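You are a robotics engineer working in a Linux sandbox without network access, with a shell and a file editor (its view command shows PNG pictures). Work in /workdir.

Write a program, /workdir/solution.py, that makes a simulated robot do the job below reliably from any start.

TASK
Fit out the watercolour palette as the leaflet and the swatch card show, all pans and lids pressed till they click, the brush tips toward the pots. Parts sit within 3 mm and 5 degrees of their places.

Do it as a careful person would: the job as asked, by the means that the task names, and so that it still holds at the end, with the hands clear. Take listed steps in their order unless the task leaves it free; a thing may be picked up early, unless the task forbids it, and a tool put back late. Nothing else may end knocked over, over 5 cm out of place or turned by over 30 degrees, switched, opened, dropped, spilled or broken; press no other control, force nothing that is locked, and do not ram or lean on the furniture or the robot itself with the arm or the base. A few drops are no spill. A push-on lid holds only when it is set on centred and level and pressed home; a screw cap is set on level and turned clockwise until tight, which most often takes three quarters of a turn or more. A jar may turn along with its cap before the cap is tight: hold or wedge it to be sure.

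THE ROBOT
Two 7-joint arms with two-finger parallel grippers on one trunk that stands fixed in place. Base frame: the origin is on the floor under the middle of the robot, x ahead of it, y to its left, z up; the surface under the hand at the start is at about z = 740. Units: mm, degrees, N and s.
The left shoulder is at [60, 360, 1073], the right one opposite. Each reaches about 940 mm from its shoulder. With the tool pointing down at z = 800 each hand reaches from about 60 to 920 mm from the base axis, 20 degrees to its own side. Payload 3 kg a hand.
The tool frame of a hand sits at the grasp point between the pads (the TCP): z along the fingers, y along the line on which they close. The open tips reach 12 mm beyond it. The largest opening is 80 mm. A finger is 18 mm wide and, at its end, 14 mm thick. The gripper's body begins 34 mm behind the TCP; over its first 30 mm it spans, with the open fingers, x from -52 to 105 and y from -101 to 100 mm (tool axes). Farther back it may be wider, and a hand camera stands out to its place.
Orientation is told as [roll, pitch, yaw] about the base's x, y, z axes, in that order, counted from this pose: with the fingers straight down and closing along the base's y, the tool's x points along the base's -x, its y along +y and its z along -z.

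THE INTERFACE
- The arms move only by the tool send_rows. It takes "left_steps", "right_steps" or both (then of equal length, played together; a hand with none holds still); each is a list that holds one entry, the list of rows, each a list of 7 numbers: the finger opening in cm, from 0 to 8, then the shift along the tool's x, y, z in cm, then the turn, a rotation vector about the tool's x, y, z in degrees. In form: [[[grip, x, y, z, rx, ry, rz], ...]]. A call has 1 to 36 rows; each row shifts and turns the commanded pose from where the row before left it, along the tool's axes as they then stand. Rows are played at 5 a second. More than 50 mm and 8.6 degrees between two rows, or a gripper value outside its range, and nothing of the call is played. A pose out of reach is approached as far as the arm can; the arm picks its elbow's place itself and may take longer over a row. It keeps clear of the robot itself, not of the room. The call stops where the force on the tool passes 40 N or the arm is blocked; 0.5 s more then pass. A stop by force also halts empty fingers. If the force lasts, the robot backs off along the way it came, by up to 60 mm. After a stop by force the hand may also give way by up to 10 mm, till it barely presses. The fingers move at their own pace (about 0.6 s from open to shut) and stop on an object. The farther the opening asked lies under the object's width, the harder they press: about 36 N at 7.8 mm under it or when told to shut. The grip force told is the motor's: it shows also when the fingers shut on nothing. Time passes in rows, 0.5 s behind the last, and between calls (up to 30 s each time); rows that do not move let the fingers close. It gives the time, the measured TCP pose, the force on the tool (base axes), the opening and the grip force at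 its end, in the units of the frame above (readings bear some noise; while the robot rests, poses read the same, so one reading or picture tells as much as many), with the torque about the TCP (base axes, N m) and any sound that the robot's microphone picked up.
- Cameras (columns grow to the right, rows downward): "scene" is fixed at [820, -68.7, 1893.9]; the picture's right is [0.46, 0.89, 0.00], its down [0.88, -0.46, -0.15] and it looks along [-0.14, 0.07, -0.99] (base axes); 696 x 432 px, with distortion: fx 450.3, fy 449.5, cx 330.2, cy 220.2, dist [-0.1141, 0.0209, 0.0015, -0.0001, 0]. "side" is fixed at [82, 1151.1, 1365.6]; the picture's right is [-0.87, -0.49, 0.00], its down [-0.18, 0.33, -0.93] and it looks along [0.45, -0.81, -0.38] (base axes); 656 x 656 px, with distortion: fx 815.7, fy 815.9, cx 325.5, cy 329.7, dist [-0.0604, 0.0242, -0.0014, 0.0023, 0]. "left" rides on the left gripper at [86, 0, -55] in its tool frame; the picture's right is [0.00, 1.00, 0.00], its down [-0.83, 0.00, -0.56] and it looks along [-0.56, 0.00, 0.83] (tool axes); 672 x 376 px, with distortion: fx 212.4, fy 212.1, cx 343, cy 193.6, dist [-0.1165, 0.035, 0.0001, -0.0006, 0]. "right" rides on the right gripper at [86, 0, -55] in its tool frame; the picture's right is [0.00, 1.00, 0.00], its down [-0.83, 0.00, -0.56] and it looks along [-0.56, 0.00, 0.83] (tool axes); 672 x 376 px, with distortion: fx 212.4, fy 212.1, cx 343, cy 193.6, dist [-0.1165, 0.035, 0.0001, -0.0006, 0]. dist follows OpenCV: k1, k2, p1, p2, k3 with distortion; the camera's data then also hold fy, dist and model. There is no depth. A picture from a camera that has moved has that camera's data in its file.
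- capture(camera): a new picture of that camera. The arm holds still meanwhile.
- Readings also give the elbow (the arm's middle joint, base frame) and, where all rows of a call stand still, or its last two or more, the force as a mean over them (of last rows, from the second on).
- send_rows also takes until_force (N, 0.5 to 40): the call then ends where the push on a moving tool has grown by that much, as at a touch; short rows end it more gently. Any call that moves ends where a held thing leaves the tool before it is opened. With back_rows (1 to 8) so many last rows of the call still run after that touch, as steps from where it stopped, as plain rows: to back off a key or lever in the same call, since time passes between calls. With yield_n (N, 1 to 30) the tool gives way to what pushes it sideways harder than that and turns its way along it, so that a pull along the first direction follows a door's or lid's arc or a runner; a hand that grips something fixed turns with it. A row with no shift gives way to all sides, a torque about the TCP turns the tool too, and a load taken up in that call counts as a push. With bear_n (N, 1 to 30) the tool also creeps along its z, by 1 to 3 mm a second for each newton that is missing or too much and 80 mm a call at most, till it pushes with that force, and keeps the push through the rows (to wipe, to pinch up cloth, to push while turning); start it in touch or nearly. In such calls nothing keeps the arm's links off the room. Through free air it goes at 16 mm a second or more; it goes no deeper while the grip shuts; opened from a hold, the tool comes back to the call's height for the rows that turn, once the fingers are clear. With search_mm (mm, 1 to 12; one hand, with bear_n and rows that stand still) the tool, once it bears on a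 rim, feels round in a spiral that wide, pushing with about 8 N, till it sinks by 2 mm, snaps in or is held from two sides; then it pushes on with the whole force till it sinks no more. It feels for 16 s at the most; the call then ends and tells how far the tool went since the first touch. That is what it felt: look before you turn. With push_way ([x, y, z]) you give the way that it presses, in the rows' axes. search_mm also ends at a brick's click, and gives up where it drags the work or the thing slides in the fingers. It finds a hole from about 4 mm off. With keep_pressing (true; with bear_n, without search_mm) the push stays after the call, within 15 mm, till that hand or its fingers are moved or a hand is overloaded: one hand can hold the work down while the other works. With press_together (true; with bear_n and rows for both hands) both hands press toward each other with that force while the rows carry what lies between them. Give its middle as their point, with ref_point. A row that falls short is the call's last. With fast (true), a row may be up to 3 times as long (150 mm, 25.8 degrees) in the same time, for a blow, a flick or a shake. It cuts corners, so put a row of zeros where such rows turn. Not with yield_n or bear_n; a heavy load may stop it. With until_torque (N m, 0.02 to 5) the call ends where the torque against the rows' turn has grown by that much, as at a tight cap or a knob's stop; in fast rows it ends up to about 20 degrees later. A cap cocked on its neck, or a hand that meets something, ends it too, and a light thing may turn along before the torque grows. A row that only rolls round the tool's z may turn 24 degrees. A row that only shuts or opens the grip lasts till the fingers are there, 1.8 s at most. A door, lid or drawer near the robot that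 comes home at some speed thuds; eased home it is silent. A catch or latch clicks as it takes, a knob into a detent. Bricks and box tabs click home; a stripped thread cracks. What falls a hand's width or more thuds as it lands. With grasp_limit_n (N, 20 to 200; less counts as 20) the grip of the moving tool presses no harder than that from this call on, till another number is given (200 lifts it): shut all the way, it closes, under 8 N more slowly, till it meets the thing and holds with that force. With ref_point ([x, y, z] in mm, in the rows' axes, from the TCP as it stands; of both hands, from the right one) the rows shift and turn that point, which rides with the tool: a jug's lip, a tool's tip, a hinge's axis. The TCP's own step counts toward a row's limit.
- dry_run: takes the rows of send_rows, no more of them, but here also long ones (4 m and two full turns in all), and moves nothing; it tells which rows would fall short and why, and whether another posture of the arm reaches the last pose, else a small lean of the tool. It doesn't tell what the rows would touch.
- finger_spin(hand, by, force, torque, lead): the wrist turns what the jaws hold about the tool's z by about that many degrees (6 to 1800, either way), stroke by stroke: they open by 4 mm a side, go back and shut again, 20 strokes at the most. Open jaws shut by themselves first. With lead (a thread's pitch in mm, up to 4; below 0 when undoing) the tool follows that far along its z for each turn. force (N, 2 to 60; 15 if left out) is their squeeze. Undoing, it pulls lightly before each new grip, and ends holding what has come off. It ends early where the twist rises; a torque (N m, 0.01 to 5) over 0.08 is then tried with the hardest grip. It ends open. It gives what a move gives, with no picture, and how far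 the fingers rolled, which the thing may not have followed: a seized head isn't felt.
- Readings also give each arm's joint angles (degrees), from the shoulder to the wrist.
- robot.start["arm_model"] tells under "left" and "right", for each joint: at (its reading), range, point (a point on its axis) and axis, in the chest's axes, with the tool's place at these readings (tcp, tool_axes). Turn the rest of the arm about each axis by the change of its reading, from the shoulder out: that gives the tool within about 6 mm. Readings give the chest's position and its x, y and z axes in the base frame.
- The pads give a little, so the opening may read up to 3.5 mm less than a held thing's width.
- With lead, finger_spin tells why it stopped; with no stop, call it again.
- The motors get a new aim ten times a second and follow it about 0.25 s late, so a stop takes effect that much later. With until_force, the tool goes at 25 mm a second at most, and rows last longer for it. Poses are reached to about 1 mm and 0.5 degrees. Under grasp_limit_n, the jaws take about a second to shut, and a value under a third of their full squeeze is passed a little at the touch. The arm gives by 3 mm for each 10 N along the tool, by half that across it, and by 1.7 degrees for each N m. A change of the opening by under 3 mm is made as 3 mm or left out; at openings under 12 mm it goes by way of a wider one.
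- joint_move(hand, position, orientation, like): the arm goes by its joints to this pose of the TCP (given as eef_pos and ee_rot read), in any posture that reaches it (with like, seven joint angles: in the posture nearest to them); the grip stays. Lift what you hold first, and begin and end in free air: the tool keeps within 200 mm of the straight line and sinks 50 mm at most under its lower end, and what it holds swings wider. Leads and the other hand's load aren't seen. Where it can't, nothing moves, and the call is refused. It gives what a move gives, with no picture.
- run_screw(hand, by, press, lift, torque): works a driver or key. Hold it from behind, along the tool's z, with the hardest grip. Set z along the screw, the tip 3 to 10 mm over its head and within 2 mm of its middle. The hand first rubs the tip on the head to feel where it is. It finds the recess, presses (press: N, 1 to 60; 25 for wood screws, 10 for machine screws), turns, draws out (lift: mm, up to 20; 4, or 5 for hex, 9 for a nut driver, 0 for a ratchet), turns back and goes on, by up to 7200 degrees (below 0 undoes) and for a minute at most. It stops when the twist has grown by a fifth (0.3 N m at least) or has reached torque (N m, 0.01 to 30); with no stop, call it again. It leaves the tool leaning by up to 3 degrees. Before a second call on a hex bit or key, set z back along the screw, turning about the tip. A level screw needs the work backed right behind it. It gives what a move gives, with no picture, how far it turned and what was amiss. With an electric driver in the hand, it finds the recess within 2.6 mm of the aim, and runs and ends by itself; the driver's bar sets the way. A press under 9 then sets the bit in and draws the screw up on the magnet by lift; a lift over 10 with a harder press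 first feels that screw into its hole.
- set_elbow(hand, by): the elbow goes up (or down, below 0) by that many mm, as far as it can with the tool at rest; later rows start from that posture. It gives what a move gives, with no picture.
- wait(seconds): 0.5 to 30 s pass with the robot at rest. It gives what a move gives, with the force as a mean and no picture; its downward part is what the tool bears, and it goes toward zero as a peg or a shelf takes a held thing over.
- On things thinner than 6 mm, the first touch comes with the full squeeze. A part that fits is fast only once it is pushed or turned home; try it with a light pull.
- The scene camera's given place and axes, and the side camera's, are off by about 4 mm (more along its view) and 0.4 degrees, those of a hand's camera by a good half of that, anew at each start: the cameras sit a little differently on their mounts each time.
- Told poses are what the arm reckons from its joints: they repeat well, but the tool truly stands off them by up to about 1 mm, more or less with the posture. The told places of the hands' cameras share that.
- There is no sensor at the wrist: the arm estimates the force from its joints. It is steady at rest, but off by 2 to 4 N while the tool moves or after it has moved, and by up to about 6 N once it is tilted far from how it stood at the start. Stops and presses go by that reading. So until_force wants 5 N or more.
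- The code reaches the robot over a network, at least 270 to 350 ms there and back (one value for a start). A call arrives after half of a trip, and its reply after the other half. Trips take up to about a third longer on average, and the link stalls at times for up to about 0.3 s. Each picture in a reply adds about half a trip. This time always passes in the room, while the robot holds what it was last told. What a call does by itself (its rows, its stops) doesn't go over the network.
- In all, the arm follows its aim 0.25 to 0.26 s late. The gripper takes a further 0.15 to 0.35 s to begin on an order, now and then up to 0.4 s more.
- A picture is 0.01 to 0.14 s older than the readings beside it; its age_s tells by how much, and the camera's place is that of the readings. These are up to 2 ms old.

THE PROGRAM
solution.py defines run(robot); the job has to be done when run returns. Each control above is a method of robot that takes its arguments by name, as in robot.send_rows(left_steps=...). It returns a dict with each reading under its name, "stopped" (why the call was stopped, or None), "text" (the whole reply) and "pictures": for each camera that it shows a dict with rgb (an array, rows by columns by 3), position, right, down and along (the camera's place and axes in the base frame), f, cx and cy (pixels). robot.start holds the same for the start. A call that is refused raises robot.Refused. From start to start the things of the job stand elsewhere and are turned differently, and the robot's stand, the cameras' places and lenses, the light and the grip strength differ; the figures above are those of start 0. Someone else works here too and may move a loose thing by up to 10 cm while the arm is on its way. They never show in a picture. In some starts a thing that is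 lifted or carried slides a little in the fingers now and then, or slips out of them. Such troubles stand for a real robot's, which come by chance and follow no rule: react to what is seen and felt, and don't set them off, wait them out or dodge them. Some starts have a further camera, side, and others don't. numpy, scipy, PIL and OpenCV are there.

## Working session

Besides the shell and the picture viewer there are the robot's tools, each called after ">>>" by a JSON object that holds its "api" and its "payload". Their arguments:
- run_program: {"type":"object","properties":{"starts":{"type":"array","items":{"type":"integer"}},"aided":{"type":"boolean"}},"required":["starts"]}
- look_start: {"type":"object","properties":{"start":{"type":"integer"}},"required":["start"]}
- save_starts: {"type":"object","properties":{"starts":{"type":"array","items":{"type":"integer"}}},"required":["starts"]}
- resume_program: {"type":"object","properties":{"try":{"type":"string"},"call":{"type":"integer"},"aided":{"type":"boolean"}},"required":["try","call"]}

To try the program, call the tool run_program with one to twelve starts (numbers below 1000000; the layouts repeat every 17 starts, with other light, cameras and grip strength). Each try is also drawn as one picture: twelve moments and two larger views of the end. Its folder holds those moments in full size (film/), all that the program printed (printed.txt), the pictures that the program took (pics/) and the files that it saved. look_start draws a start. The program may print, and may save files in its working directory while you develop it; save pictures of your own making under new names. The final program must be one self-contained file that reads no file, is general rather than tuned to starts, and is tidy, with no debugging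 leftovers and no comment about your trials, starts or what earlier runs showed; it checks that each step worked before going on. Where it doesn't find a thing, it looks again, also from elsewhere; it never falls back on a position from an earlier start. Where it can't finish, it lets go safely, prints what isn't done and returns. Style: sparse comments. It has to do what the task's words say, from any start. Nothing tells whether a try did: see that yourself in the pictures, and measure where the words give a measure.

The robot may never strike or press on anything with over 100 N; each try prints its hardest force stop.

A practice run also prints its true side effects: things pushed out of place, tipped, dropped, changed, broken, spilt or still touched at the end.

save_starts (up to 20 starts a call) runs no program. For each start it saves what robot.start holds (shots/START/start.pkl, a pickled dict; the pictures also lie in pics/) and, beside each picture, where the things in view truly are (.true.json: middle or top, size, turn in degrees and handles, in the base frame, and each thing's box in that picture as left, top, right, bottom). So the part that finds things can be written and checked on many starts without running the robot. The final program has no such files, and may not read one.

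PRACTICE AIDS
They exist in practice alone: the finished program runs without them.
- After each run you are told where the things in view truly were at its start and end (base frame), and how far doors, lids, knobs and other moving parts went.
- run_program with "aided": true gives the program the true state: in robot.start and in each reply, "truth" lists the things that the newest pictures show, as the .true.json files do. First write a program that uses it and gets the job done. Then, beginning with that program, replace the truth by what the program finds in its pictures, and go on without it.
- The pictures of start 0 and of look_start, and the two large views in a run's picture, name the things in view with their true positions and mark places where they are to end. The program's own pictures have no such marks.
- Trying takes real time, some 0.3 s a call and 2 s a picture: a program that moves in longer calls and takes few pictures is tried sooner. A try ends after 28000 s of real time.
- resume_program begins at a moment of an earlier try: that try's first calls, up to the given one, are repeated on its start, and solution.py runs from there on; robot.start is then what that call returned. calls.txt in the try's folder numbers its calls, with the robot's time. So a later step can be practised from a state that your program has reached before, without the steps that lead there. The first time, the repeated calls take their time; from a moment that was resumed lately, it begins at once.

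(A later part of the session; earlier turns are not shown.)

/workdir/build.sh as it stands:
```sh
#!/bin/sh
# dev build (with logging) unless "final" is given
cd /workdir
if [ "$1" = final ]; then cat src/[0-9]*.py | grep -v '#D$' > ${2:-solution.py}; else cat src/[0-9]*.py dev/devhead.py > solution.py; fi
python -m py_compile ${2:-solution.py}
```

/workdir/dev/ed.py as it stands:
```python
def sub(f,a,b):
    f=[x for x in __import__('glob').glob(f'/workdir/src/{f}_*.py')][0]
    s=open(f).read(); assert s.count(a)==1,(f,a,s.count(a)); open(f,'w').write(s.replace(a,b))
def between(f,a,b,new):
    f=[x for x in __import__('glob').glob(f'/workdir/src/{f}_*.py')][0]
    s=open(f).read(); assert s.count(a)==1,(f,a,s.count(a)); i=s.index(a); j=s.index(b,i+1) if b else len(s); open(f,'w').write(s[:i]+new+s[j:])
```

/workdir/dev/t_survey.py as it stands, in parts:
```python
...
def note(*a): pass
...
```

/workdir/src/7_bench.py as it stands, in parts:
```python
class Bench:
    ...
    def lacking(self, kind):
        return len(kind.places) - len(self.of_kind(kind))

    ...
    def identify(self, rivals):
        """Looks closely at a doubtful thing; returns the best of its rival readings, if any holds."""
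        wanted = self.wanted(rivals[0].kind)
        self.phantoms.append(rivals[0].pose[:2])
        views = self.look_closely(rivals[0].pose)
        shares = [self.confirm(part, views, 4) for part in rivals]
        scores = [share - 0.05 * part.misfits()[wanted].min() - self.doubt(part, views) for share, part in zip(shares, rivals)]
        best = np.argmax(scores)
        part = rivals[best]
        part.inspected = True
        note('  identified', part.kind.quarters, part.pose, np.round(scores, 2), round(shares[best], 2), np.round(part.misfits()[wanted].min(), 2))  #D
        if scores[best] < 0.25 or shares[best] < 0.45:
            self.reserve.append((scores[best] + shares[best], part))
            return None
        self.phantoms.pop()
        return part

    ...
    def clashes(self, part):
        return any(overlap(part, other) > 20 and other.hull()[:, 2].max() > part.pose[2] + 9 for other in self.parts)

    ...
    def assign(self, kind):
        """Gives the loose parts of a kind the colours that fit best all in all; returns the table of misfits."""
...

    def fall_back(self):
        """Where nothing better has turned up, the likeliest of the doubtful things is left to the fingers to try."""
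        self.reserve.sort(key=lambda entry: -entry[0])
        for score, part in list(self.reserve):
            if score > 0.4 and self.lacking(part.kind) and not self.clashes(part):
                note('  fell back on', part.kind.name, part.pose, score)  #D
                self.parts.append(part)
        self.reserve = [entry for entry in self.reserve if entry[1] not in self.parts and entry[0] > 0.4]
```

```bash
cd /workdir && cat src/8_job.py; cat dev/devhead.py dev/ed.py dev/sum.sh dev/ev.sh
```

```text
class Job(Bench):
    """Brings the parts to their places."""

    def __init__(self, robot):
        super().__init__(robot)
        self.held = self.grasp = self.offset = self.origin = None
        self.middles = {hand: [0.0] for hand in HANDS}

    def check_colour(self, part):
        colour = part.colour
        self.assign(part.kind)
        if part.colour != colour:
            part.barred.clear()
            raise Trouble(f'the {colour} {part.kind.name} is of another colour')

    def hover(self, part, grasp):
        """Makes sure from right above that a part is still there, and is the one that is meant."""
        self.travel(grasp.hand, raised(grasp.stance(part.kind, part.pose), 85))
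        if not self.confirm(part, [self.arms.view(grasp.hand)], 5, 0.25):
            self.lose(part, 'is not where it was')
        self.check_colour(part)

    def pick(self, part, grasp):
        arms, hand, kind = self.arms, grasp.hand, part.kind
        part.barred.append(grasp)
        self.hover(part, grasp)
        stance = unwound(hand, grasp.stance(kind, part.pose))
        arms.grip(hand, grasp.width + grasp.gap)
        arms.move(hand, raised(stance, max(TABLE + POT.height + 20 - stance[2], 30)))
        arms.move(hand, stance, 10, until_force=12)
        if np.abs((stance - arms.stance(hand))[:4] / (1.5, 1.5, 0.7, 2)).max() > 1:
            arms.move(hand, stance)
        part.barred.clear()
        self.held, self.grasp = part, grasp
        self.origin = None if part.astray else part.pose
        place, axes = arms.tool(hand)
        self.offset = (part.pose[:3] + UP * kind.height / 2 - place) @ axes * (1, 0, 1)
        self.phantoms.append(part.pose[:2])
        self.grasp_firmly()
        self.phantoms.pop()
        note('    gripped', arms.width(hand), arms.reading[f'{hand}_finger_force'], 'offset', self.offset)  #D
        if grasp.goal[2] > TABLE:
            view = self.look_past()
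            if kind is PAN:
                note_hue(part, view)
                self.check_colour(part)

    def grasp_firmly(self):
        arms, hand, part = self.arms, self.grasp.hand, self.held
        arms.grip(hand, 0)
        if abs(arms.width(hand) - self.grasp.width + 1) > 2.5:
            part.pose, self.held = self.held_pose(), None
            if arms.width(hand) > 3:
                arms.grip(hand, min(arms.width(hand) + 8, 80))
            self.lose(part, 'is not in the hand')

    def held_pose(self):
        place, axes = self.arms.tool(self.grasp.hand)
        foot = place + axes @ self.offset - UP * self.held.kind.height / 2
        return pose_at(*foot, self.arms.stance(self.grasp.hand)[3] - self.grasp.turn)

    def holding_at(self, pose, foot):
        """The stance in which the held part stands over a pose, with its foot at that height."""
        angles = pose[3] + self.grasp.turn, self.grasp.lean, 0.0
        middle = np.array([*pose[:2], foot + self.held.kind.height / 2])
        return np.array([*(middle - tool_axes(*angles) @ self.offset), *angles])

    def carry(self, pose, foot):
        self.held.pose = self.held_pose()
        self.travel(self.grasp.hand, self.holding_at(pose, foot), self.held)

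    def look_past(self):
        """A view past the held part. It also tells where that lies in the hand, and how far it has slid down."""
        hand, part = self.grasp.hand, self.held
        view = self.arms.view(hand, wider=8)
        part.pose, axes = self.held_pose(), self.arms.tool(hand)[1]
        pose, share = fit([view], part.kind.outline, part.pose, (1.5, 1.5, 0, 0, 0, 0), (5, 5, 0))
        shift = (pose[:3] - part.pose[:3]) @ axes
        note('    in hand', view.call, shift, round(share, 2))  #D
        if share > 0.25 and abs(shift[1]) < 1.5:
            self.middles[hand].append(self.offset[1] + shift[1])
            self.offset[1] = np.mean(self.middles[hand])
            ray = view.origin - part.pose[:3] - UP * part.kind.height
            if part.kind is BRUSH:
                self.offset[0] += shift[0] / 2
            elif shift[0] > -3:
                self.offset -= axes[2] * shift[0] * ray[2] / np.linalg.norm(ray[:2])
        part.pose = self.held_pose()
        return view.without([part.hull()])

    def refocus(self, views, too_high):
        """Close views tell better than the survey where the camera sits along its line of sight."""
        mount = self.arms.mounts[self.grasp.hand]
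        mount[2] += np.clip(0.6 * too_high, -0.6, 0.6)
        for view in views:
            view.remount(mount)

    def aim(self, views):
        """Where the held part is to go, by these views. A lid goes by its pot, which has some play in the ring."""
        part = self.held
        goal = self.home(part, self.refit_palette(views, (4, 4, 1) if len(views) == 1 else None))
        goal[3] += part.kind.period * round(wrap(self.grasp.goal[3] - goal[3]) / part.kind.period)
        if part.kind is LID:
            clear = self.beside(views, TABLE, part, self.find(POT, part.colour))
            pot, share = fit(clear, POT.outline[POT.outline[:, 2] > 0], raised(goal, POT.seat - LID.seat), (0.7, 0.7, 0, 0, 0, 0))
            note('    pot', (pot - goal)[:2] @ turn(self.arms.stance(self.grasp.hand)[3])[:2, :2], round(share, 2))  #D
            if share > 0.25:
                goal[:2] = pot[:2]
        self.refocus(views, goal[2] - TABLE - part.kind.seat)
        return goal

    def seat(self):
        """Lowers the held part into its place, and tells whether it went in."""
        arms, hand, kind = self.arms, self.grasp.hand, self.held.kind
        self.carry(self.grasp.goal, TABLE + max(47, kind.rim + 25))
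        views, floor = [self.look_past()], TABLE + kind.seat
        lowest_miss = floor + 0.65 * (kind.rim - kind.seat)
        for _ in range(2):
            arms.move(hand, self.holding_at(self.aim(views), TABLE + kind.rim + (12 if kind is LID else 5)), 15)
            views = [views[0], self.look_past()]
            goal = self.aim(views)
            arms.move(hand, self.holding_at(goal, TABLE + kind.rim + 1.5), 15)
            arms.bear(hand, 7)
            note('    first', self.held.name, 'off', (self.held_pose() - goal)[:3] @ turn(arms.stance(hand)[3]), round(self.held_pose()[2] - floor, 2))  #D
            if self.held_pose()[2] > lowest_miss and not arms.clicked:
                arms.bear(hand, 10, search_mm=3)
                note('    searched', (self.held_pose() - goal)[:3] @ turn(arms.stance(hand)[3]), round(self.held_pose()[2] - floor, 2))  #D
            if self.held_pose()[2] < lowest_miss or arms.clicked:
                return True
            arms.bear(hand, EASED)
            arms.rise(hand, self.holding_at(goal, TABLE + max(47, kind.rim + 25))[2])
            views = [self.look_past()]
        return False

    def put_in(self):
        arms, hand, part, kind = self.arms, self.grasp.hand, self.held, self.held.kind
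        arms.clicked = seated = False
        try:
            seated = self.seat()
            if seated:
                if not arms.clicked:
                    arms.bear(hand, kind.press)
                if kind.clicks and not arms.clicked:
                    arms.bear(hand, kind.press, search_mm=3)
                    note('    searched again', arms.clicked)  #D
                note('    pressed', part.name, arms.clicked, round(self.held_pose()[2] - TABLE - kind.seat, 2))  #D
                arms.bear(hand, EASED)
        except Trouble:
            if not arms.clicked:
                raise
        if not arms.clicked and (kind.clicks or not seated):
            part.misses.append((hand, arms.stance(hand)[3]))
            self.palette_moved = True
            raise Trouble(f'the {part.name} does not go in')
        part.done = arms.clicked
        self.let_go(kind.release)
        if kind.clicks:
            part.done = arms.clicked or self.press(part)
        else:
            arms.rise(hand, arms.stance(hand)[2] + 30)
            part.done = self.miss(part, [arms.view(hand)]) < NEAR

    def press(self, part):
        """Presses a part home with the shut fingertips, and tells whether it clicked."""
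        arms, blocks = self.arms, self.blocks()
        stances = [np.array([*part.pose[:2], part.pose[2] + part.kind.height + 20, part.pose[3] + turned, 0, 0]) for turned in range(0, 360, 90)]
        hand, stance = min(product(HANDS, stances), key=lambda o: awkwardness(*o, 0, blocks) + np.linalg.norm(unwound(*o) - arms.stance(o[0])) / 200)
        self.travel(hand, raised(stance, 20))
        arms.grip(hand, 0)
        arms.move(hand, stance, 10, until_force=12)
        arms.clicked = False
        for force in (20, 30):
            if not arms.clicked:
                arms.bear(hand, force)
        arms.bear(hand, EASED)
        arms.rise(hand, stance[2] + 25)
        return arms.clicked

    def let_go(self, wider):
        arms, hand, part = self.arms, self.grasp.hand, self.held
        part.pose, self.held = self.held_pose(), None
        arms.grip(hand, self.grasp.width + wider)
        arms.rise(hand, part.pose[2] + part.kind.height + 35, 15)

    def set_down(self, spots):
        """Leaves the held part on the first of these spots that turns out to be free."""
        arms, hand, part = self.arms, self.grasp.hand, self.held
        for spot in spots:
            self.carry(spot, TABLE + 26)
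            arms.move(hand, self.holding_at(spot, spot[2] + 8), 10, until_force=12)
            arms.bear(hand, 6)
            arms.bear(hand, EASED)
            if self.held_pose()[2] < spot[2] + 8:
                self.let_go(OPEN)
                part.pose[2] = spot[2]
                return
        raise Trouble(f'there is no room for the {part.name}')

    def free_hand(self):
        part = self.held
        self.grasp_firmly()
        origin, self.origin = self.origin, None
        spots = islice(free_spots(part.kind, self.grasp, self.held_pose(), self.blocks(part)), 0, 90, 30)
        self.set_down(chain([] if origin is None else [origin], spots))

    def roll_over(self, part, grasp):
        """Rolls a tumbled pan over by quarter turns, each with a new grip. How it lies then is left to be seen."""
        arms, hand, (first, last) = self.arms, grasp.hand, ROLLING
        self.hover(part, replace(grasp, lean=0))
        self.forget(part)
        arms.grip(hand, grasp.width + OPEN)
        self.travel(hand, rolling_stance(part.pose, grasp.turn, first, 50))
        try:
            for height in (6, 10)[-part.kind.quarters:]:
                arms.move(hand, rolling_stance(part.pose, grasp.turn, first, height + 8), 10, until_force=12)
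                arms.move(hand, rolling_stance(part.pose, grasp.turn, first, height), 10, until_force=12)
                arms.grip(hand, 0)
                if abs(arms.width(hand) - grasp.width) > 4:
                    raise Trouble(f'the {part.name} is not in the hand')
                for lean, middle in ((first, 22), (last, 24), (last, 19 - height)):
                    arms.move(hand, rolling_stance(part.pose, grasp.turn, lean, middle), 15)
                arms.grip(hand, grasp.width + OPEN)
        finally:
            arms.grip(hand, grasp.width + OPEN)

    def step(self, part):
        """One move of a part toward its place."""
        beneath = self.find(POT, part.colour) if part.kind is LID else None
        grasp = plan_move(part, self.home(part), self.palette[:3], self.blocks(part, beneath))
        note('STEP', part.name, self.arms.reading['clock'], grasp and (grasp.hand, grasp.turn, grasp.lean, grasp.roll, grasp.gap, grasp.higher, part.kind.quarters, grasp.goal is not None and grasp.goal[:4]))  #D
        if grasp is None and part.barred:
            part.barred.clear()
            raise Trouble(f'no grasp has worked on the {part.name}')
        if grasp is None:
            self.phantoms.append(part.pose[:2])
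            self.lose(part, 'cannot be taken where it seems to be')
        if grasp.goal is None:
            self.roll_over(part, grasp)
        elif grasp.goal[2] > TABLE:
            self.pick(part, grasp)
            self.put_in()
        else:
            self.pick(part, grasp)
            self.set_down([grasp.goal])

    def is_done(self, kind, colour):
        return any(part.done and part.colour == colour for part in self.of_kind(kind))

    def bring(self, kind, colour):
        for _ in range(10):
            try:
                if self.held:
                    self.free_hand()
                self.search()
                self.settle_colours(kind)
                part = self.find(kind, colour)
                if part is None or part.done or kind is LID and not self.is_done(POT, colour):
                    return
                self.step(part)
            except Trouble as trouble:
                note('TROUBLE', self.arms.robot.n, trouble)  #D
                print(f'{colour} {kind.name}: {trouble}')

    def miss(self, part, views):
        """How far from its place these views, or else two closer ones, show the part; infinite if they do not show it."""
        for again in (False, True):
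            views = self.look_round(part.pose, 150) if again else views
            home = self.home(part, self.fit_palette(views)[0])
            pose, share = fit(self.beside(views, home[2], part), part.kind.outline, home, (2, 2, 0, 1, 0, 0), (4, 4, 0))
            note('    review', part.name, [v.call for v in views], (pose - home)[:3] @ turn(home[3]), round((pose - home)[3], 2), round(share, 2))  #D
            miss = np.linalg.norm((pose - home)[:2]) if share > 0.25 else np.inf
            if miss < NEAR:
                break
        return miss

    def review(self):
        """Checks that all that was put in is still in its place. A shut lid vouches for its pot."""
        if self.held:
            self.free_hand()
        self.search()
        views = self.look_round(self.palette, 190)
        self.refit_palette(views)
        for part in self.parts:
            if part.done and not (part.kind is POT and self.is_done(LID, part.colour)):
                miss = self.miss(part, views)
                if part.kind.clicks and NEAR <= miss < np.inf:
                    self.press(part)
                else:
                    part.done = miss < NEAR

    def undone(self):
        return [(kind, colour) for kind in KINDS for colour in kind.places if not self.is_done(kind, colour)]

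    def fit_out(self):
        self.survey()
        for _ in range(2):
            for kind, colour in self.undone():
                self.bring(kind, colour)
            try:
                self.review()
                if not self.undone():
                    return
            except Trouble as trouble:
                print(trouble)
            self.leads.append(self.palette[:2])

    def withdraw(self):
        """Sets down what is still held, at the worst right where it is, and takes both hands away."""
        for last in (False, False, True):
            try:
                if self.held and last:
                    self.arms.bear(self.grasp.hand, 6)
                    self.let_go(OPEN)
                elif self.held:
                    self.free_hand()
                for hand in HANDS:
                    self.park(hand)
                return
            except Trouble as trouble:
                print(trouble)


def run(robot):
    robot = recorded(robot)  #D
    job = Job(robot)
    try:
        job.fit_out()
    except Trouble as trouble:
        print(trouble)
    job.withdraw()
    for kind, colour in job.undone():
        print(f'not done: the {colour} {kind.name}')
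    note('END', [p.name for p in job.parts if not p.done], len(job.parts), job.arms.reading['clock'])  #D


import pickle, time
np.set_printoptions(suppress=True, linewidth=200, precision=2)
LOG = []


def note(*a):
    with open('log.txt', 'a') as f: print(*a, file=f)
    if str(a[0]).startswith(('END',)): print(*(str(x)[:110] for x in a))


def note_call(arms, hand, options):
    extra = [l[:250] for l in arms.reading['text'].split('\n') if not l.startswith(('left', 'right', 'clock', 'chest', 'stops so'))]
    if extra: note('      reply', arms.robot.n, extra)


class recorded:
    def __init__(s, robot):
        s.robot, s.start, s.Refused, s.n = robot, robot.start, robot.Refused, 0
        s.keep('start', {}, robot.start)

    def keep(s, name, kw, r):
        for p in r.get('pictures', {}).values(): p['call'] = s.n
        light = {**r, 'pictures': {c: {k: v for k, v in p.items() if k != 'rgb'} for c, p in r.get('pictures', {}).items()}}
        with open('rec.pkl', 'ab') as f: pickle.dump((s.n, name, kw, light), f)

    def __getattr__(s, name):
        def call(**kw):
            r = getattr(s.robot, name)(**kw); s.n += 1; s.keep(name, kw, r)
            return r
        return call
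def sub(f,a,b):
    f=[x for x in __import__('glob').glob(f'/workdir/src/{f}_*.py')][0]
    s=open(f).read(); assert s.count(a)==1,(f,a,s.count(a)); open(f,'w').write(s.replace(a,b))
def between(f,a,b,new):
    f=[x for x in __import__('glob').glob(f'/workdir/src/{f}_*.py')][0]
    s=open(f).read(); assert s.count(a)==1,(f,a,s.count(a)); i=s.index(a); j=s.index(b,i+1) if b else len(s); open(f,'w').write(s[:i]+new+s[j:])
#!/bin/sh
# short summary of a run's log
python - "$@" <<'P'
import sys,re
for d in sys.argv[1:]:
    print('==',d); line=''
    for l in open(d+'/log.txt'):
        w=l.split()
        if l.startswith('STEP'):
            if line: print(line)
            line=' '.join(w[1:4])+' '+re.sub(r"[(']|array.*|, ",lambda m:' ' if m[0]==', ' else '',' '.join(w[4:])).replace('right','r').replace('left','l')
        elif l.startswith('    confirm'): line+=' c'+w[-1]
        elif l.startswith('    in hand'): line+=' h%.1f/%s'%(float(l.split('[')[1].split()[0]),w[-1])
        elif l.startswith('    first'): line+=' F'+re.sub(r'\s+',' ',l.split('off')[1].strip())
        elif l.startswith(('    searched','    pot','    SLID')): line+=' '+re.sub(r'\s+',' ',l.strip())
        elif l.startswith('    pressed'): line+=' P'+w[-2][0]+w[-1]
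        elif 'heard: pop' in l or 'thud' in l: line+=' '+l.split('heard')[1][:14]
        elif l.startswith(('TROUBLE','straight','END')) or l.startswith('  seen') and line: line+='\n   '+l.strip()[:120]
        elif l.startswith('    review') and ('brush' in l or float(w[-1])<.5 and 'pot' not in l): line+='\n   '+l.strip()[:120]
    print(line)
P
#!/bin/sh
# events of a run: troubles and what followed
for d in "$@"; do echo "== $d"; awk '/^TROUBLE/{t=1} t&&/^(STEP|TROUBLE|  seen|  ident|END|straight)/{print} /^    pressed/{if(t)print; t=0} /^END/&&!t{print}' $d/log.txt | sed -E 's/ +/ /g; s/array\(//; s/stopped in row//; s/; the commanded pose.*//' | cut -c1-125 | uniq; done
```

```bash
cd /workdir && cat > /tmp/e1.py <<'E'
exec(open('/workdir/dev/ed.py').read())
between(7,"    def fall_back(self):",None,'''    def fall_back(self):
        """Where nothing better has turned up, the likeliest of the doubtful things is left to the fingers to try."""
        for score, part in sorted(self.reserve, key=lambda entry: -entry[0]):
            if score > 0.4 and self.lacking(part.kind) and not self.clashes(part):
                note('  fell back on', part.kind.name, part.pose, score)  #D
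                self.parts.append(part)
                self.assign(part.kind)
        self.reserve = []
''')
sub(7,"shares[best] < 0.45:","shares[best] < 0.42:")
E
python /tmp/e1.py && ./build.sh && sed -n '/def search(self)/,$p' src/7_bench.py; ls runs | tail -5
```

```text
    def search(self):
        """Looks for the parts that are lacking: round where they were last, then all over the table."""
        if self.leads or self.palette_moved:
            self.locate_palette()
        for place in self.leads:
            if any(map(self.lacking, KINDS)):
                self.take_in(self.look_round(place, 220), np.maximum(place - 170, LOW), np.minimum(place + 170, HIGH), fallen=True)
        if self.leads:
            self.search_all(fallen=True)
        self.leads = []

    def search_all(self, fallen=False):
        for x, y in product((420, 610, 800), (-450, -150, 150, 450)):
            if any(map(self.lacking, KINDS)):
                self.take_in(self.look_round((x, y), 230), (x - 130, y - 180), (x + 130, y + 180), fallen)
        self.fall_back()

    def fall_back(self):
        """Where nothing better has turned up, the likeliest of the doubtful things is left to the fingers to try."""
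        for score, part in sorted(self.reserve, key=lambda entry: -entry[0]):
            if score > 0.4 and self.lacking(part.kind) and not self.clashes(part):
                note('  fell back on', part.kind.name, part.pose, score)  #D
                self.parts.append(part)
                self.assign(part.kind)
        self.reserve = []
018_start28
018_start29
018_start30
019_start26
019_start30
```

>>> {"api": "run_program", "payload": {"starts": [30,31,32,33]}}

```text
start 30: the program ran to its end; ended at 969 s after 496 calls; force stops 0; side effects: none; picture: runs/020_start30/film.png
truly, at the start (base frame, mm): watercolour palette middle [494.0, 35.0, 753.0], turned -157.0 degrees; water pot middle [616.0, -367.0, 759.0], turned 8.0 degrees; water pot middle [454.0, -392.0, 759.0], turned -102.0 degrees; watercolour brush middle [806.0, 318.0, 758.0], turned -109.0 degrees; watercolour brush middle [769.0, 331.0, 758.0], turned -109.0 degrees; watercolour pan middle [721.0, -253.0, 746.0], turned 26.0 degrees; watercolour pan middle [559.0, 440.0, 746.0], turned -44.0 degrees; watercolour pan middle [693.0, -320.0, 746.0], turned -82.0 degrees; watercolour pan middle [614.0, 259.0, 746.0], turned 167.0 degrees; watercolour pan middle [543.0, 225.0, 746.0], turned -65.0 degrees; watercolour pan middle [619.0, -276.0, 746.0], turned -91.0 degrees; watercolour pan middle [575.0, 333.0, 746.0], turned 18.0 degrees; watercolour pan middle [521.0, -228.0, 746.0], turned -179.0 degrees; watercolour pan middle [561.0, -481.0, 746.0], turned -135.0 degrees; watercolour pan middle [769.0, 63.0, 746.0], turned 19.0 degrees; watercolour pan middle [613.0, 384.0, 746.0], turned -28.0 degrees
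truly, at the end (base frame, mm): watercolour palette middle [494.0, 36.0, 753.0], turned -156.0 degrees; water pot middle [425.0, -51.0, 770.0], turned 51.0 degrees; water pot middle [401.0, 5.0, 770.0], turned -93.0 degrees; watercolour brush middle [491.0, 85.0, 763.0], turned -156.0 degrees; watercolour brush middle [479.0, 111.0, 763.0], turned -156.0 degrees; watercolour pan middle [621.0, 34.0, 757.0], turned 24.0 degrees; watercolour pan middle [596.0, 23.0, 757.0], turned 23.0 degrees; watercolour pan middle [571.0, 13.0, 757.0], turned -157.0 degrees; watercolour pan middle [546.0, 2.0, 757.0], turned -156.0 degrees; watercolour pan middle [522.0, -9.0, 757.0], turned 24.0 degrees; watercolour pan middle [497.0, -20.0, 757.0], turned 23.0 degrees; watercolour pan middle [599.0, 84.0, 757.0], turned 23.0 degrees; watercolour pan middle [574.0, 73.0, 757.0], turned -157.0 degrees; watercolour pan middle [550.0, 62.0, 757.0], turned -156.0 degrees; watercolour pan middle [525.0, 51.0, 757.0], turned 24.0 degrees; watercolour pan middle [500.0, 41.0, 757.0], turned 24.0 degrees
orange pan: the orange pan is not in the hand
END [] 18 969.2

start 31: the program ran to its end; ended at 1200 s after 582 calls; force stops 0; side effects: none; picture: runs/020_start31/film.png
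truly, at the start (base frame, mm): watercolour palette middle [417.0, -14.0, 753.0], turned 24.0 degrees; water pot middle [702.0, -115.0, 759.0], turned 149.0 degrees; water pot middle [552.0, -324.0, 759.0], turned 38.0 degrees; watercolour brush middle [694.0, 216.0, 758.0], turned -95.0 degrees; watercolour brush middle [654.0, 220.0, 758.0], turned -95.0 degrees; watercolour pan middle [825.0, -328.0, 746.0], turned 153.0 degrees; watercolour pan middle [742.0, 368.0, 746.0], turned -68.0 degrees; watercolour pan middle [396.0, -447.0, 746.0], turned 177.0 degrees; watercolour pan middle [669.0, 54.0, 746.0], turned 33.0 degrees; watercolour pan middle [429.0, 236.0, 746.0], turned 30.0 degrees; watercolour pan middle [622.0, 28.0, 746.0], turned -180.0 degrees; watercolour pan middle [500.0, 175.0, 746.0], turned 99.0 degrees; watercolour pan middle [370.0, -275.0, 746.0], turned 93.0 degrees; watercolour pan middle [626.0, -313.0, 746.0], turned -105.0 degrees; watercolour pan middle [635.0, -65.0, 746.0], turned 132.0 degrees; watercolour pan middle [497.0, 297.0, 746.0], turned 73.0 degrees
truly, at the end (base frame, mm): watercolour palette middle [416.0, -13.0, 753.0], turned 24.0 degrees; water pot middle [483.0, 74.0, 770.0], turned 157.0 degrees; water pot middle [507.0, 19.0, 770.0], turned 28.0 degrees; watercolour brush middle [418.0, -63.0, 763.0], turned 24.0 degrees; watercolour brush middle [428.0, -89.0, 763.0], turned 24.0 degrees; watercolour pan middle [289.0, -13.0, 757.0], turned -156.0 degrees; watercolour pan middle [314.0, -2.0, 757.0], turned -156.0 degrees; watercolour pan middle [338.0, 9.0, 757.0], turned -156.0 degrees; watercolour pan middle [363.0, 21.0, 757.0], turned 24.0 degrees; watercolour pan middle [388.0, 32.0, 757.0],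 turned 24.0 degrees; watercolour pan middle [412.0, 43.0, 757.0], turned -156.0 degrees; watercolour pan middle [311.0, -62.0, 757.0], turned 24.0 degrees; watercolour pan middle [336.0, -51.0, 757.0], turned 24.0 degrees; watercolour pan middle [360.0, -40.0, 757.0], turned 24.0 degrees; watercolour pan middle [385.0, -29.0, 757.0], turned -156.0 degrees; watercolour pan middle [410.0, -18.0, 757.0], turned 24.0 degrees
yellow pan: stopped in row 11 (left hand): the held thing left the tool; the commanded pose is now the measured one
yellow pan: the yellow pan is not in the hand
green pot: stopped in row 12 (right hand): the held thing left the tool; the commanded pose is now the measured one
green pot: the green pot is not in the hand
green pot: stopped in row 4 (left hand): the force on the tool changed by as much as was asked; the commanded pose now lies on the row's line, as far along as the tool got
END [] 18 1199.6

start 32: the program ran to its end; ended at 838 s after 453 calls; force stops 0; side effects: none; picture: runs/020_start32/film.png
truly, at the start (base frame, mm): watercolour palette middle [579.0, -66.0, 753.0], turned -87.0 degrees; water pot middle [630.0, -267.0, 759.0], turned 92.0 degrees; water pot middle [896.0, -409.0, 759.0], turned 170.0 degrees; watercolour brush middle [710.0, 308.0, 758.0], turned -80.0 degrees; watercolour brush middle [670.0, 301.0, 758.0], turned -80.0 degrees; watercolour pan middle [712.0, -98.0, 746.0], turned 175.0 degrees; watercolour pan middle [390.0, 18.0, 746.0], turned 157.0 degrees; watercolour pan middle [368.0, -193.0, 746.0], turned 156.0 degrees; watercolour pan middle [395.0, 97.0, 746.0], turned -114.0 degrees; watercolour pan middle [440.0, 264.0, 746.0], turned -64.0 degrees; watercolour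 pan middle [443.0, -100.0, 746.0], turned 32.0 degrees; watercolour pan middle [564.0, 241.0, 746.0], turned 23.0 degrees; watercolour pan middle [718.0, -350.0, 746.0], turned 146.0 degrees; watercolour pan middle [634.0, -404.0, 746.0], turned -144.0 degrees; watercolour pan middle [679.0, 146.0, 746.0], turned 125.0 degrees; watercolour pan middle [726.0, 84.0, 746.0], turned 177.0 degrees
truly, at the end (base frame, mm): watercolour palette middle [580.0, -66.0, 753.0], turned -87.0 degrees; water pot middle [638.0, -159.0, 770.0], turned 95.0 degrees; water pot middle [577.0, -163.0, 770.0], turned 144.0 degrees; watercolour brush middle [531.0, -49.0, 763.0], turned -87.0 degrees; watercolour brush middle [504.0, -51.0, 763.0], turned -87.0 degrees; watercolour pan middle [625.0, 53.0, 757.0], turned -87.0 degrees; watercolour pan middle [626.0, 26.0, 757.0], turned 94.0 degrees; watercolour pan middle [628.0, -1.0, 757.0], turned 94.0 degrees; watercolour pan middle [630.0, -28.0, 757.0], turned -87.0 degrees; watercolour pan middle [631.0, -55.0, 757.0], turned -87.0 degrees; watercolour pan middle [633.0, -82.0, 757.0], turned 94.0 degrees; watercolour pan middle [571.0, 50.0, 757.0], turned 92.0 degrees; watercolour pan middle [572.0, 23.0, 757.0], turned 94.0 degrees; watercolour pan middle [574.0, -4.0, 757.0], turned -87.0 degrees; watercolour pan middle [576.0, -31.0, 757.0], turned 93.0 degrees; watercolour pan middle [577.0, -58.0, 757.0], turned 93.0 degrees
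END [] 18 838.3

start 33: the program ran to its end; ended at 831 s after 449 calls; force stops 0; side effects: none; picture: runs/020_start33/film.png
truly, at the start (base frame, mm): watercolour palette middle [566.0, 104.0, 753.0], turned -82.0 degrees; water pot middle [599.0, -370.0, 759.0], turned 72.0 degrees; water pot middle [788.0, -77.0, 759.0], turned 8.0 degrees; watercolour brush middle [765.0, 307.0, 758.0], turned -95.0 degrees; watercolour brush middle [725.0, 311.0, 758.0], turned -95.0 degrees; watercolour pan middle [697.0, -172.0, 746.0], turned -78.0 degrees; watercolour pan middle [674.0, 512.0, 746.0], turned 147.0 degrees; watercolour pan middle [595.0, -126.0, 746.0], turned 21.0 degrees; watercolour pan middle [649.0, 387.0, 746.0], turned -35.0 degrees; watercolour pan middle [775.0, 21.0, 746.0], turned 145.0 degrees; watercolour pan middle [400.0, -73.0, 746.0], turned 15.0 degrees; watercolour pan middle [553.0, 316.0, 746.0], turned -113.0 degrees; watercolour pan middle [512.0, -168.0, 746.0], turned -55.0 degrees; watercolour pan middle [790.0, -278.0, 746.0], turned -89.0 degrees; watercolour pan middle [438.0, 314.0, 746.0], turned -145.0 degrees; watercolour pan middle [531.0, 428.0, 746.0], turned -103.0 degrees
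truly, at the end (base frame, mm): watercolour palette middle [566.0, 104.0, 753.0], turned -82.0 degrees; water pot middle [630.0, 15.0, 770.0], turned 64.0 degrees; water pot middle [571.0, 7.0, 770.0], turned 0.0 degrees; watercolour brush middle [517.0, 116.0, 763.0], turned -82.0 degrees; watercolour brush middle [489.0, 112.0, 763.0], turned -82.0 degrees; watercolour pan middle [602.0, 226.0, 757.0], turned -83.0 degrees; watercolour pan middle [605.0, 199.0, 757.0], turned 98.0 degrees; watercolour pan middle [609.0, 173.0, 757.0], turned 98.0 degrees; watercolour pan middle [613.0, 146.0, 757.0], turned -82.0 degrees; watercolour pan middle [616.0, 119.0, 757.0], turned 98.0 degrees; watercolour pan middle [620.0, 92.0, 757.0], turned 98.0 degrees; watercolour pan middle [548.0, 219.0, 757.0], turned -83.0 degrees; watercolour pan middle [552.0, 192.0, 757.0], turned -82.0 degrees; watercolour pan middle [556.0, 165.0, 757.0], turned -83.0 degrees; watercolour pan middle [559.0, 139.0, 757.0], turned -82.0 degrees; watercolour pan middle [563.0, 112.0, 757.0], turned -82.0 degrees
END [] 18 830.8
```

```bash
cd /workdir; ls runs/020_start30 | head -20; ls dev; dev/ev.sh runs/020_start3[0-3]
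```

```text
calls.txt
film
film.png
log.txt
pics
printed.txt
rec.pkl
solution.py
base.py
cal.pkl
col.pkl
col.py
devhead.py
drops.py
e1.py
e2.py
e3.py
e4.py
e5.py
e6.py
e7.py
e8.py
ed.py
ev.sh
g1.py
g2.py
g3.py
g4.py
geo.py
leaf.pkl
mkcol.py
mkpal.py
pal.py
plan.py
rec.py
stands.pkl
sum.sh
survey.py
t.py
t_drop.py
t_survey.py
tone.pkl
truth.pkl
util.py
x0.pkl
x1.pkl
== runs/020_start30
TROUBLE 92 the orange pan is not in the hand
 seen pan 0 [524.5 495.83 740. 137.25] 1.61 [0.82 0.83 0.8 ] 1
 identified 0 [523.83 495.03 740. 137.72 0. 0. ] [ 0.7 -0. ] 0.73 0.73
STEP orange pan 259.9 ('left', 180, 0, 0, 10.0, 0, 0, [596.66, 22.77, 752. , 203.51]))
 pressed orange pan True -1.58
END [] 18 969.2
== runs/020_start31
TROUBLE 75  11 (left hand): the held thing left the tool
TROUBLE 76 the yellow pan is not in the hand
 seen pan 0 [338.54 -43.58 754.6 15.08] 1.43 [0.82 0.79 1.98] 1
 identified 0 [337.76 -43.54 754.69 15.67 -1.05 3.93] [0.69 0.69 0.27 0.02 0.02] 0.83 1.94
STEP yellow pan 234.2 ('left', 270, 0, 0, 10.0, 0, 0, [ 400. , -180. , 740. , 15.67]))
STEP yellow pan 266.1 ('left', 180, 0, 0, 10.0, 0, 0, [288.67, -13.02, 752. , 24.4 ]))
 pressed yellow pan True -0.9
TROUBLE 394  12 (right hand): the held thing left the tool
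TROUBLE 395 the green pot is not in the hand
 seen pot 0 [508.35 22.24 746. 0. ] 1.23 [0.91 0.69 5.24] 1
 identified 0 [506.39 18.67 754.01 0. -7.45 2.5 ] [0.17 0.2 0.21 0.07] 0.55 4.54
 seen pot 0 [495.03 0.4 746. 0. ] 0.52 [0.39 0.56 4.41] 1
 identified 0 [495.03 0.4 746. 0. 0. 0. ] [-0.42 -0.45 -0.49] 0 4.41
 seen pot 0 [486.69 -10.15 759. 0. ] 0.48 [0.39 0.51 4.16] 1
 identified 0 [486.69 -10.15 759. 0. 0. 0. ] [-0.53] 0 4.16
 seen pot 0 [507.28 24.92 754.6 0. ] 0.87 [0.88 0.6 3.29] 1
 identified 0 [506.27 16.8 754.5 0. -9.59 2.26] [0.44 0.1 0.28 0.13] 0.72 3.83
STEP green pot 944.4 ('left', 165, 0, 0, 10.0, 0, 0, [610., 60., 740., 0.]))
TROUBLE 454  4 (left hand): the force on the tool changed by as much as was asked
STEP green pot 960.2 ('left', 240, 0, 0, 10.0, 0, 0, [610., 60., 740., 0.]))
STEP green pot 987.1 ('left', 345, 0, 0, 10.0, 0, 0, [506.43, 20.69, 751. , -5.77]))
 pressed green pot False 0.46
END [] 18 1199.6
== runs/020_start32
END [] 18 838.3
== runs/020_start33
END [] 18 830.8
```

View /workdir/runs/020_start30/film.png

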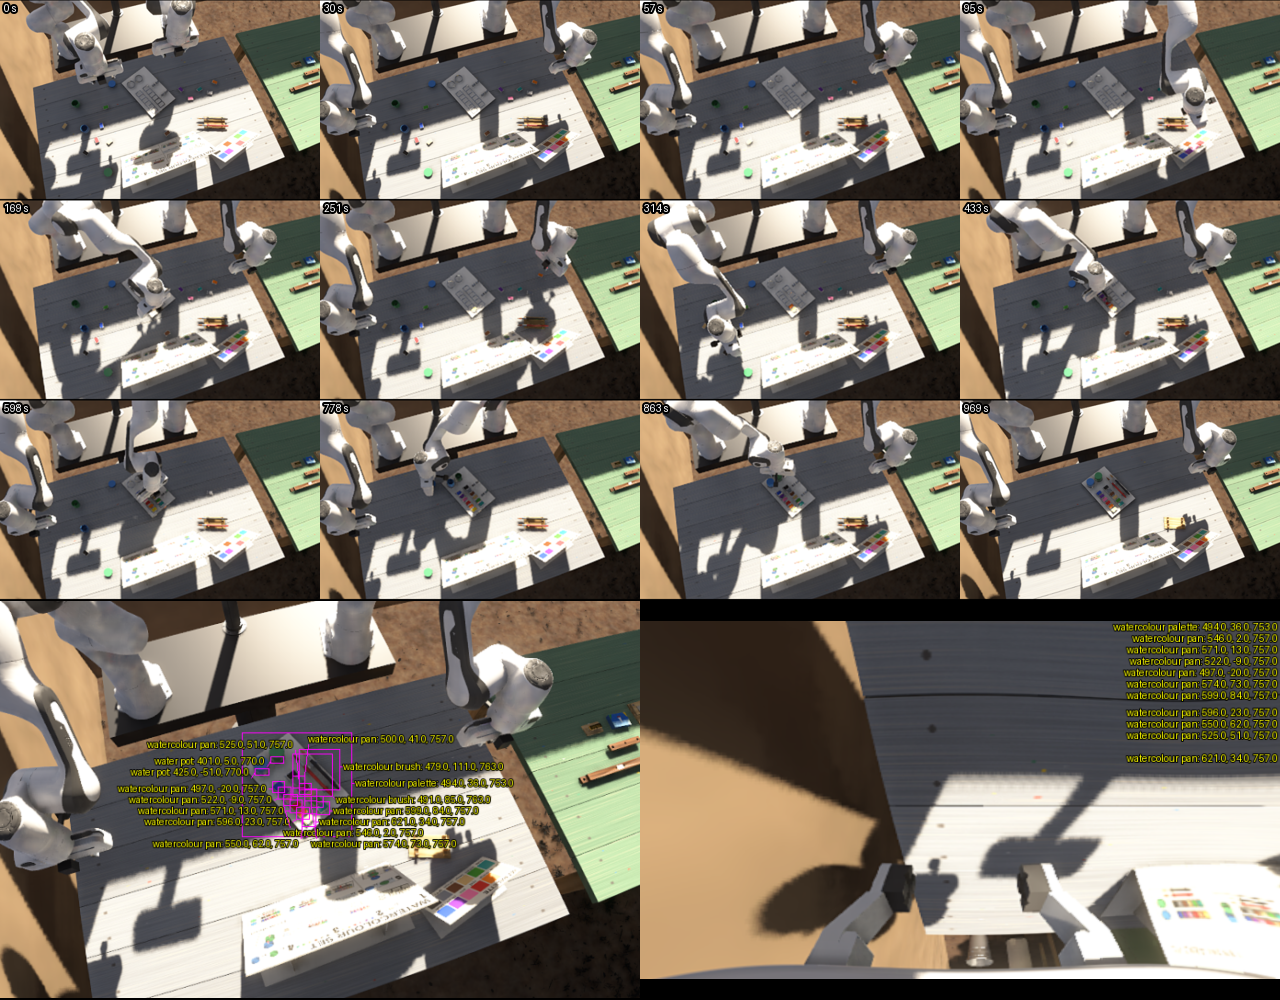

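```bash
cd /workdir && ./build.sh final /tmp/final.py && wc /tmp/final.py && python - <<'E'
import ast,re,collections
s=open('/tmp/final.py').read()
t=ast.parse(s)
names=collections.Counter(re.findall(r'[A-Za-z_][A-Za-z_0-9]*',s))
print('once:',[n for n in {x.id for x in ast.walk(t) if isinstance(x,ast.Name)}|{x.name for x in ast.walk(t) if isinstance(x,(ast.FunctionDef,ast.ClassDef))}|{a.asname or a.name for x in ast.walk(t) if isinstance(x,(ast.Import,ast.ImportFrom)) for a in x.names}|{x.attr for x in ast.walk(t) if isinstance(x,ast.Attribute) and isinstance(x.value,ast.Name) and x.value.id=='self'} if names[n]==1])
L=[len(l) for l in s.split('\n')]
for w in (120,130,140,150): print(w,sum(l>w for l in L))
lines=s.split('\n')
for i,l in enumerate(lines):
    if re.match(r'(def|class|@)',l) and not lines[i-1].startswith('@') and (lines[i-1] or lines[i-2] or not lines[i-3]): print('blank',i+1,l[:50])
# unused locals
for f in ast.walk(t):
    if isinstance(f,ast.FunctionDef):
        st={x.id for x in ast.walk(f) if isinstance(x,ast.Name) and isinstance(x.ctx,ast.Store)}|{a.arg for a in f.args.args}
        ld={x.id for x in ast.walk(f) if isinstance(x,ast.Name) and isinstance(x.ctx,ast.Load)}
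        u=st-ld-{'_','self'}
        if u: print('unused',f.name,u)
E
```

```text
 1597  9585 77752 /tmp/final.py
once: ['filter', 'super', 'tuple', 'next', 'Exception']
120 63
130 25
140 5
150 1
blank 633 class Trouble(Exception):
blank 788 def hand_points(opening):
blank 973 class Bench:
blank 1277 class Job(Bench):
```

```bash
cd /workdir && dev/sum.sh runs/020_start31 runs/020_start30 | cut -c1-230
```

```text
== runs/020_start31
yellow pan 95.6 r 270 10 0 10.0 0 0  c0.73
yellow pan 157.8 l 0 0 0 10.0 0 0  c0.7 h1.6/0.68
   TROUBLE 75 stopped in row 11 (left hand): the held thing left the tool; the commanded pose is now the measured one
   TROUBLE 76 the yellow pan is not in the hand
   seen pan 0 [338.54 -43.58 754.6   15.08] 1.43 [0.82 0.79 1.98] 1 c0.83 c0.83 c0.41 c0.75 c0.75
yellow pan 234.2 l 270 0 0 10.0 0 0  c0.75
yellow pan 266.1 l 180 0 0 10.0 0 0  c0.74 h-0.5/0.72 h0.9/0.65 h-0.3/0.69 F[-0.36 0.26 -0.13] 0.1 PT-0.9
orange pan 299.3 l 270 0 0 10.0 0 0 
   straightened left [-17.6, 15.1, -0.9, 122.7, 0.1, 42.2, -18.7] c0.8
orange pan 334.6 l 180 0 0 10.0 0 0  c0.85 h-0.8/0.66 h-0.4/0.6 h-0.1/0.64 F[-0.7 -0.02 0.82] 0.99 PT-0.11
red pan 368.4 r 0 0 0 10.0 0 0  c0.8 h-0.8/0.67 h0.8/0.6 h-0.3/0.6 F[-0.91 -0.4 -0.14] -0.03 PT-0.83
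pink pan 411.3 l 180 0 0 10.0 0 0  c0.58 h0.0/0.76 h-0.3/0.74 h-0.1/0.67 F[-0.43 -0.02 0.35] 0.7 PT-0.7
purple pan 453.3 r 180 0 0 10.0 0 0 
   straightened left [-18.1, 15.1, -0.3, 122.8, 0.1, 41.9, -18.5] c0.66 h-0.2/0.66 h-0.4/0.55 h0.2/0.63 F[-0.04 -0.45 -0.53] -0.28 PT-1.28
blue pan 496.7 l 0 0 0 10.0 0 0 
   straightened right [-18.3, 15.2, -0.2, 122.5, 0.4, 42.4, -18.9] c0.85 h1.0/0.67 h-0.2/0.46 h0.3/0.52 F[ 0.16 -0.44 -0.58] -0.24 PT-1.64
teal pan 539.8 l 180 0 0 10.0 0 0  c0.83 h-0.1/0.58 h-0.3/0.67 h-0.9/0.54 F[-0.59 0.56 2.21] 1.9 searched [-0.55 -0.98 1.11] 0.8 PT-0.6
green pan 579.5 l 180 0 0 10.0 0 0  c0.76 h-0.3/0.55 h-0.1/0.48 h-0.3/0.48 F[-0.62 0.38 0.86] 0.86 PT-0.44
beige pan 612.3 r 0 0 0 10.0 0 0  c0.62 h0.7/0.55 h2.9/0.26 h0.3/0.63 F[ 0.45 -0.08 -0.16] -0.2 PT-2.0
brown pan 652.2 r 0 0 0 10.0 0 0  c0.74 h-1.9/0.54 h1.3/0.43 h-0.6/0.52 F[-0.31 -0.21 0.49] 0.49 PT-0.51
grey pan 684.9 l 180 0 0 10.0 0 0 
   straightened right [-18.4, 15.3, 0.0, 122.5, 0.1, 42.4, -18.5] c0.65 h0.6/0.54 h-0.4/0.47 h-0.0/0.51 F[-0.27 0.3 -0.09] 0.04 PT-1.06
black pan 730.0 r 0 0 0 10.0 0 0  c0.85 h-0.0/0.42 h-0.1/0.44 h0.1/0.58 F[-0.28 -0.4 0.3 ] 0.29 PT-0.81
blue pot 769.5 r 45 0 0 10.0 0 0  c0.68 h-1.3/0.79 h0.1/0.83 h0.1/0.85 F[ 0.48 -0.3 1.3 ] 1.5 PF1.5
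green pot 804.2 r 345 0 0 10.0 0 0  c0.56 h-0.1/0.64
   TROUBLE 394 stopped in row 12 (right hand): the held thing left the tool; the commanded pose is now the measured one
   TROUBLE 395 the green pot is not in the hand
   seen pot 0 [508.35  22.24 746.     0.  ] 1.23 [0.91 0.69 5.24] 1 c0.5 c0.53 c0.55 c0.42
   seen pot 0 [495.03   0.4  746.     0.  ] 0.52 [0.39 0.56 4.41] 1 c0.16 c0.17 c0.15
   seen pot 0 [486.69 -10.15 759.     0.  ] 0.48 [0.39 0.51 4.16] 1 c0.18
   seen pot 0 [507.28  24.92 754.6    0.  ] 0.87 [0.88 0.6  3.29] 1 c0.72 c0.38 c0.54 c0.43
green pot 944.4 l 165 0 0 10.0 0 0  c0.6
   TROUBLE 454 stopped in row 4 (left hand): the force on the tool changed by as much as was asked; the commanded pose now 
green pot 960.2 l 240 0 0 10.0 0 0  c0.77
green pot 987.1 l 345 0 0 10.0 0 0  c0.55 h-0.4/0.69 h-0.0/0.67 h0.1/0.68 F[ 0.4 -0.24 0.66] 0.56 PF0.46
blue lid 1020.8 r 75 0 0 10.0 0 0  c0.8 h-0.0/0.73 h-0.4/0.67 pot [0.08 0.64] 0.79 h-0.1/0.6 pot [0.03 0.62] 0.69 F[ 0.41 -0.41 8.89] 9.04 searched [ 1. -0.51 2.19] 2.33 PT2.33
green lid 1061.6 r 345 0 0 10.0 0 0  c0.74 h-0.4/0.64 h-0.3/0.65 pot [0.07 0.37] 0.72 h0.1/0.64 pot [0.06 0.34] 0.7 F[-0.19 0.69 2.27] 2.23 PT0.13
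red brush 1095.1 l 0 0 0 10.0 0 0  c0.74 h0.5/0.56 h-1.3/0.67 h-0.9/0.71 F[ 0.26 -0.46 -0.1 ] -0.3 PF-0.4
   review red brush [550] [0.21 0.02 0.  ] -0.14 0.72
black brush 1135.5 l 0 0 0 10.0 0 0  c0.76 h-0.3/0.53 h-1.8/0.59 h-0.9/0.62 F[-0.47 -0.82 -0.14] 0.0 PF0.0
   review black brush [571] [-1.07  0.29  0.  ] -0.06 0.73
   review black brush [574, 576] [-2.25  0.48  0.  ] -0.17 0.72
   review black brush [578, 580] [-1.63  0.02  0.  ] -0.17 0.68
   review red brush [574, 576] [-1.49  0.46  0.  ] -0.07 0.75
   END [] 18 1199.6
== runs/020_start30
 c0.27
   seen pan 0 [ 721.03 -253.29  740.     28.79] 0.57 [0.24 0.46 2.67] 1 c0.44
yellow pan 151.3 r 0 0 0 10.0 0 0  c0.57 h-1.4/0.75 h0.2/0.77 h0.0/0.74 F[-0.25 0.35 0.27] 0.75 PT-0.54
orange pan 185.0 l 180 0 0 10.0 0 0  c0.85
   TROUBLE 92 the orange pan is not in the hand
   seen pan 0 [524.5  495.83 740.   137.25] 1.61 [0.82 0.83 0.8 ] 1 c0.73 c0.68
orange pan 259.9 l 180 0 0 10.0 0 0  c0.75 h-0.6/0.74 h0.0/0.68 h0.5/0.72 F[-0.32 0.39 0.68] 1.02 PT-1.58
red pan 294.8 r 0 0 0 10.0 0 0  c0.8 h0.6/0.34 h-0.4/0.85 h0.3/0.68 F[-0.04 -0.26 -0.5 ] -0.06 PT-1.36
pink pan 332.5 l 180 0 0 10.0 0 0  c0.56 h-0.7/0.61 h0.3/0.43 h-0.2/0.64 F[-0.26 0.32 -0.27] -0.17 PT-1.67
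purple pan 368.1 l 180 0 0 10.0 0 0  c0.76 h-0.6/0.58 h0.4/0.59 h-0.4/0.63 F[-0.84 0.57 0.45] 0.61 PT-0.69
blue pan 401.0 r 0 0 0 10.0 0 0  c0.78 h0.9/0.63 h0.5/0.63 h-0.1/0.62 F[-0.37 -0.04 -1.4 ] -1.6 PT-1.6
teal pan 436.6 l 0 0 0 10.0 0 0  c0.72 h-0.1/0.51 h0.3/0.59 h-0.2/0.57 F[0.08 0.5 0.99] 0.87 PT-1.53
green pan 475.2 l 0 0 0 10.0 0 0  c0.76 h-0.3/0.71 h0.3/0.44 h-0.3/0.47 F[-0.34 0.28 1.58] 1.55 PT-1.15
beige pan 506.9 r 0 0 0 10.0 0 0  c0.79 h0.0/0.79 h0.3/0.82 h-0.3/0.64 F[-1.29 -0.26 0.8 ] 0.67 PT-0.73
brown pan 545.4 l 0 10 0 10.0 0 0  c0.76
brown pan 576.4 l 0 0 0 10.0 0 0  c0.77 h0.3/0.8 h0.2/0.51 h0.0/0.67 F[0.52 0.29 0.66] 0.79 PT-1.81
grey pan 605.7 l 180 0 0 10.0 0 0  c0.68 h-0.4/0.55 h0.3/0.6 h-0.3/0.59 F[-0.58 0.17 1.77] 1.71 searched [-0.59 0.08 0.47] 0.41 PT-0.69
black pan 643.7 r 0 0 0 10.0 0 0 
   straightened left [-17.4, 15.3, -1.1, 122.4, 0.4, 42.5, -18.9] c0.57 h0.5/0.39 h0.3/0.55 h-0.6/0.41 F[ 0.05 0.02 -0.03] -0.07 PT-1.57
blue pot 685.4 r 165 0 0 10.0 0 0  c0.64 h-1.0/0.68 h-0.6/0.69 h0.1/0.58 F[-0.4 -0.45 0.54] 0.86 PF0.65
green pot 721.0 r 150 0 0 10.0 0 0  c0.46 h-0.5/0.75 h-0.3/0.74 h-0.2/0.69 F[ 0.07 -0.69 0.82] 0.82 PF0.82
blue lid 758.3 l 255 0 0 10.0 0 0  c0.77 h0.2/0.64 h-0.1/0.72 pot [-0.23 0.2 ] 0.66 h-0.1/0.66 pot [-0.34 0.26] 0.7 F[0.32 0.84 9.26] 9.39 searched [-0.31 0.62 1.16] 1.29 PT1.29
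green lid 799.8 r 45 20 0 10.0 0 0  c0.76
green lid 833.8 r 165 0 0 10.0 0 0  c0.76 h0.3/0.6 h-0.2/0.53 pot [ 0.22 -0.55] 0.69 h-0.0/0.54 pot [ 0.17 -0.56] 0.72 F[-0.34 0.06 0.35] 0.41 PT0.41
red brush 864.9 l 180 0 0 10.0 0 0  c0.53 h-1.2/0.47 h-0.9/0.64 h-0.1/0.58 F[-0.67 -0.24 3.26] 2.95 PF0.15
   review red brush [464] [ 0.53 -0.16  0.  ] 0.31 0.65
black brush 906.1 l 180 0 0 10.0 0 0  c0.41 h-0.8/0.42 h-0.6/0.57 h-0.3/0.6 F[ 0.06 -0.01 0.8 ] 1.0 PF-0.61
   review black brush [485] [ 0.82 -0.11  0.  ] 0.42 0.61
   review black brush [488, 490] [ 0.95 -0.15  0.  ] 0.03 0.67
   review red brush [488, 490] [ 0.54 -0.03  0.  ] -0.03 0.76
   END [] 18 969.2
```

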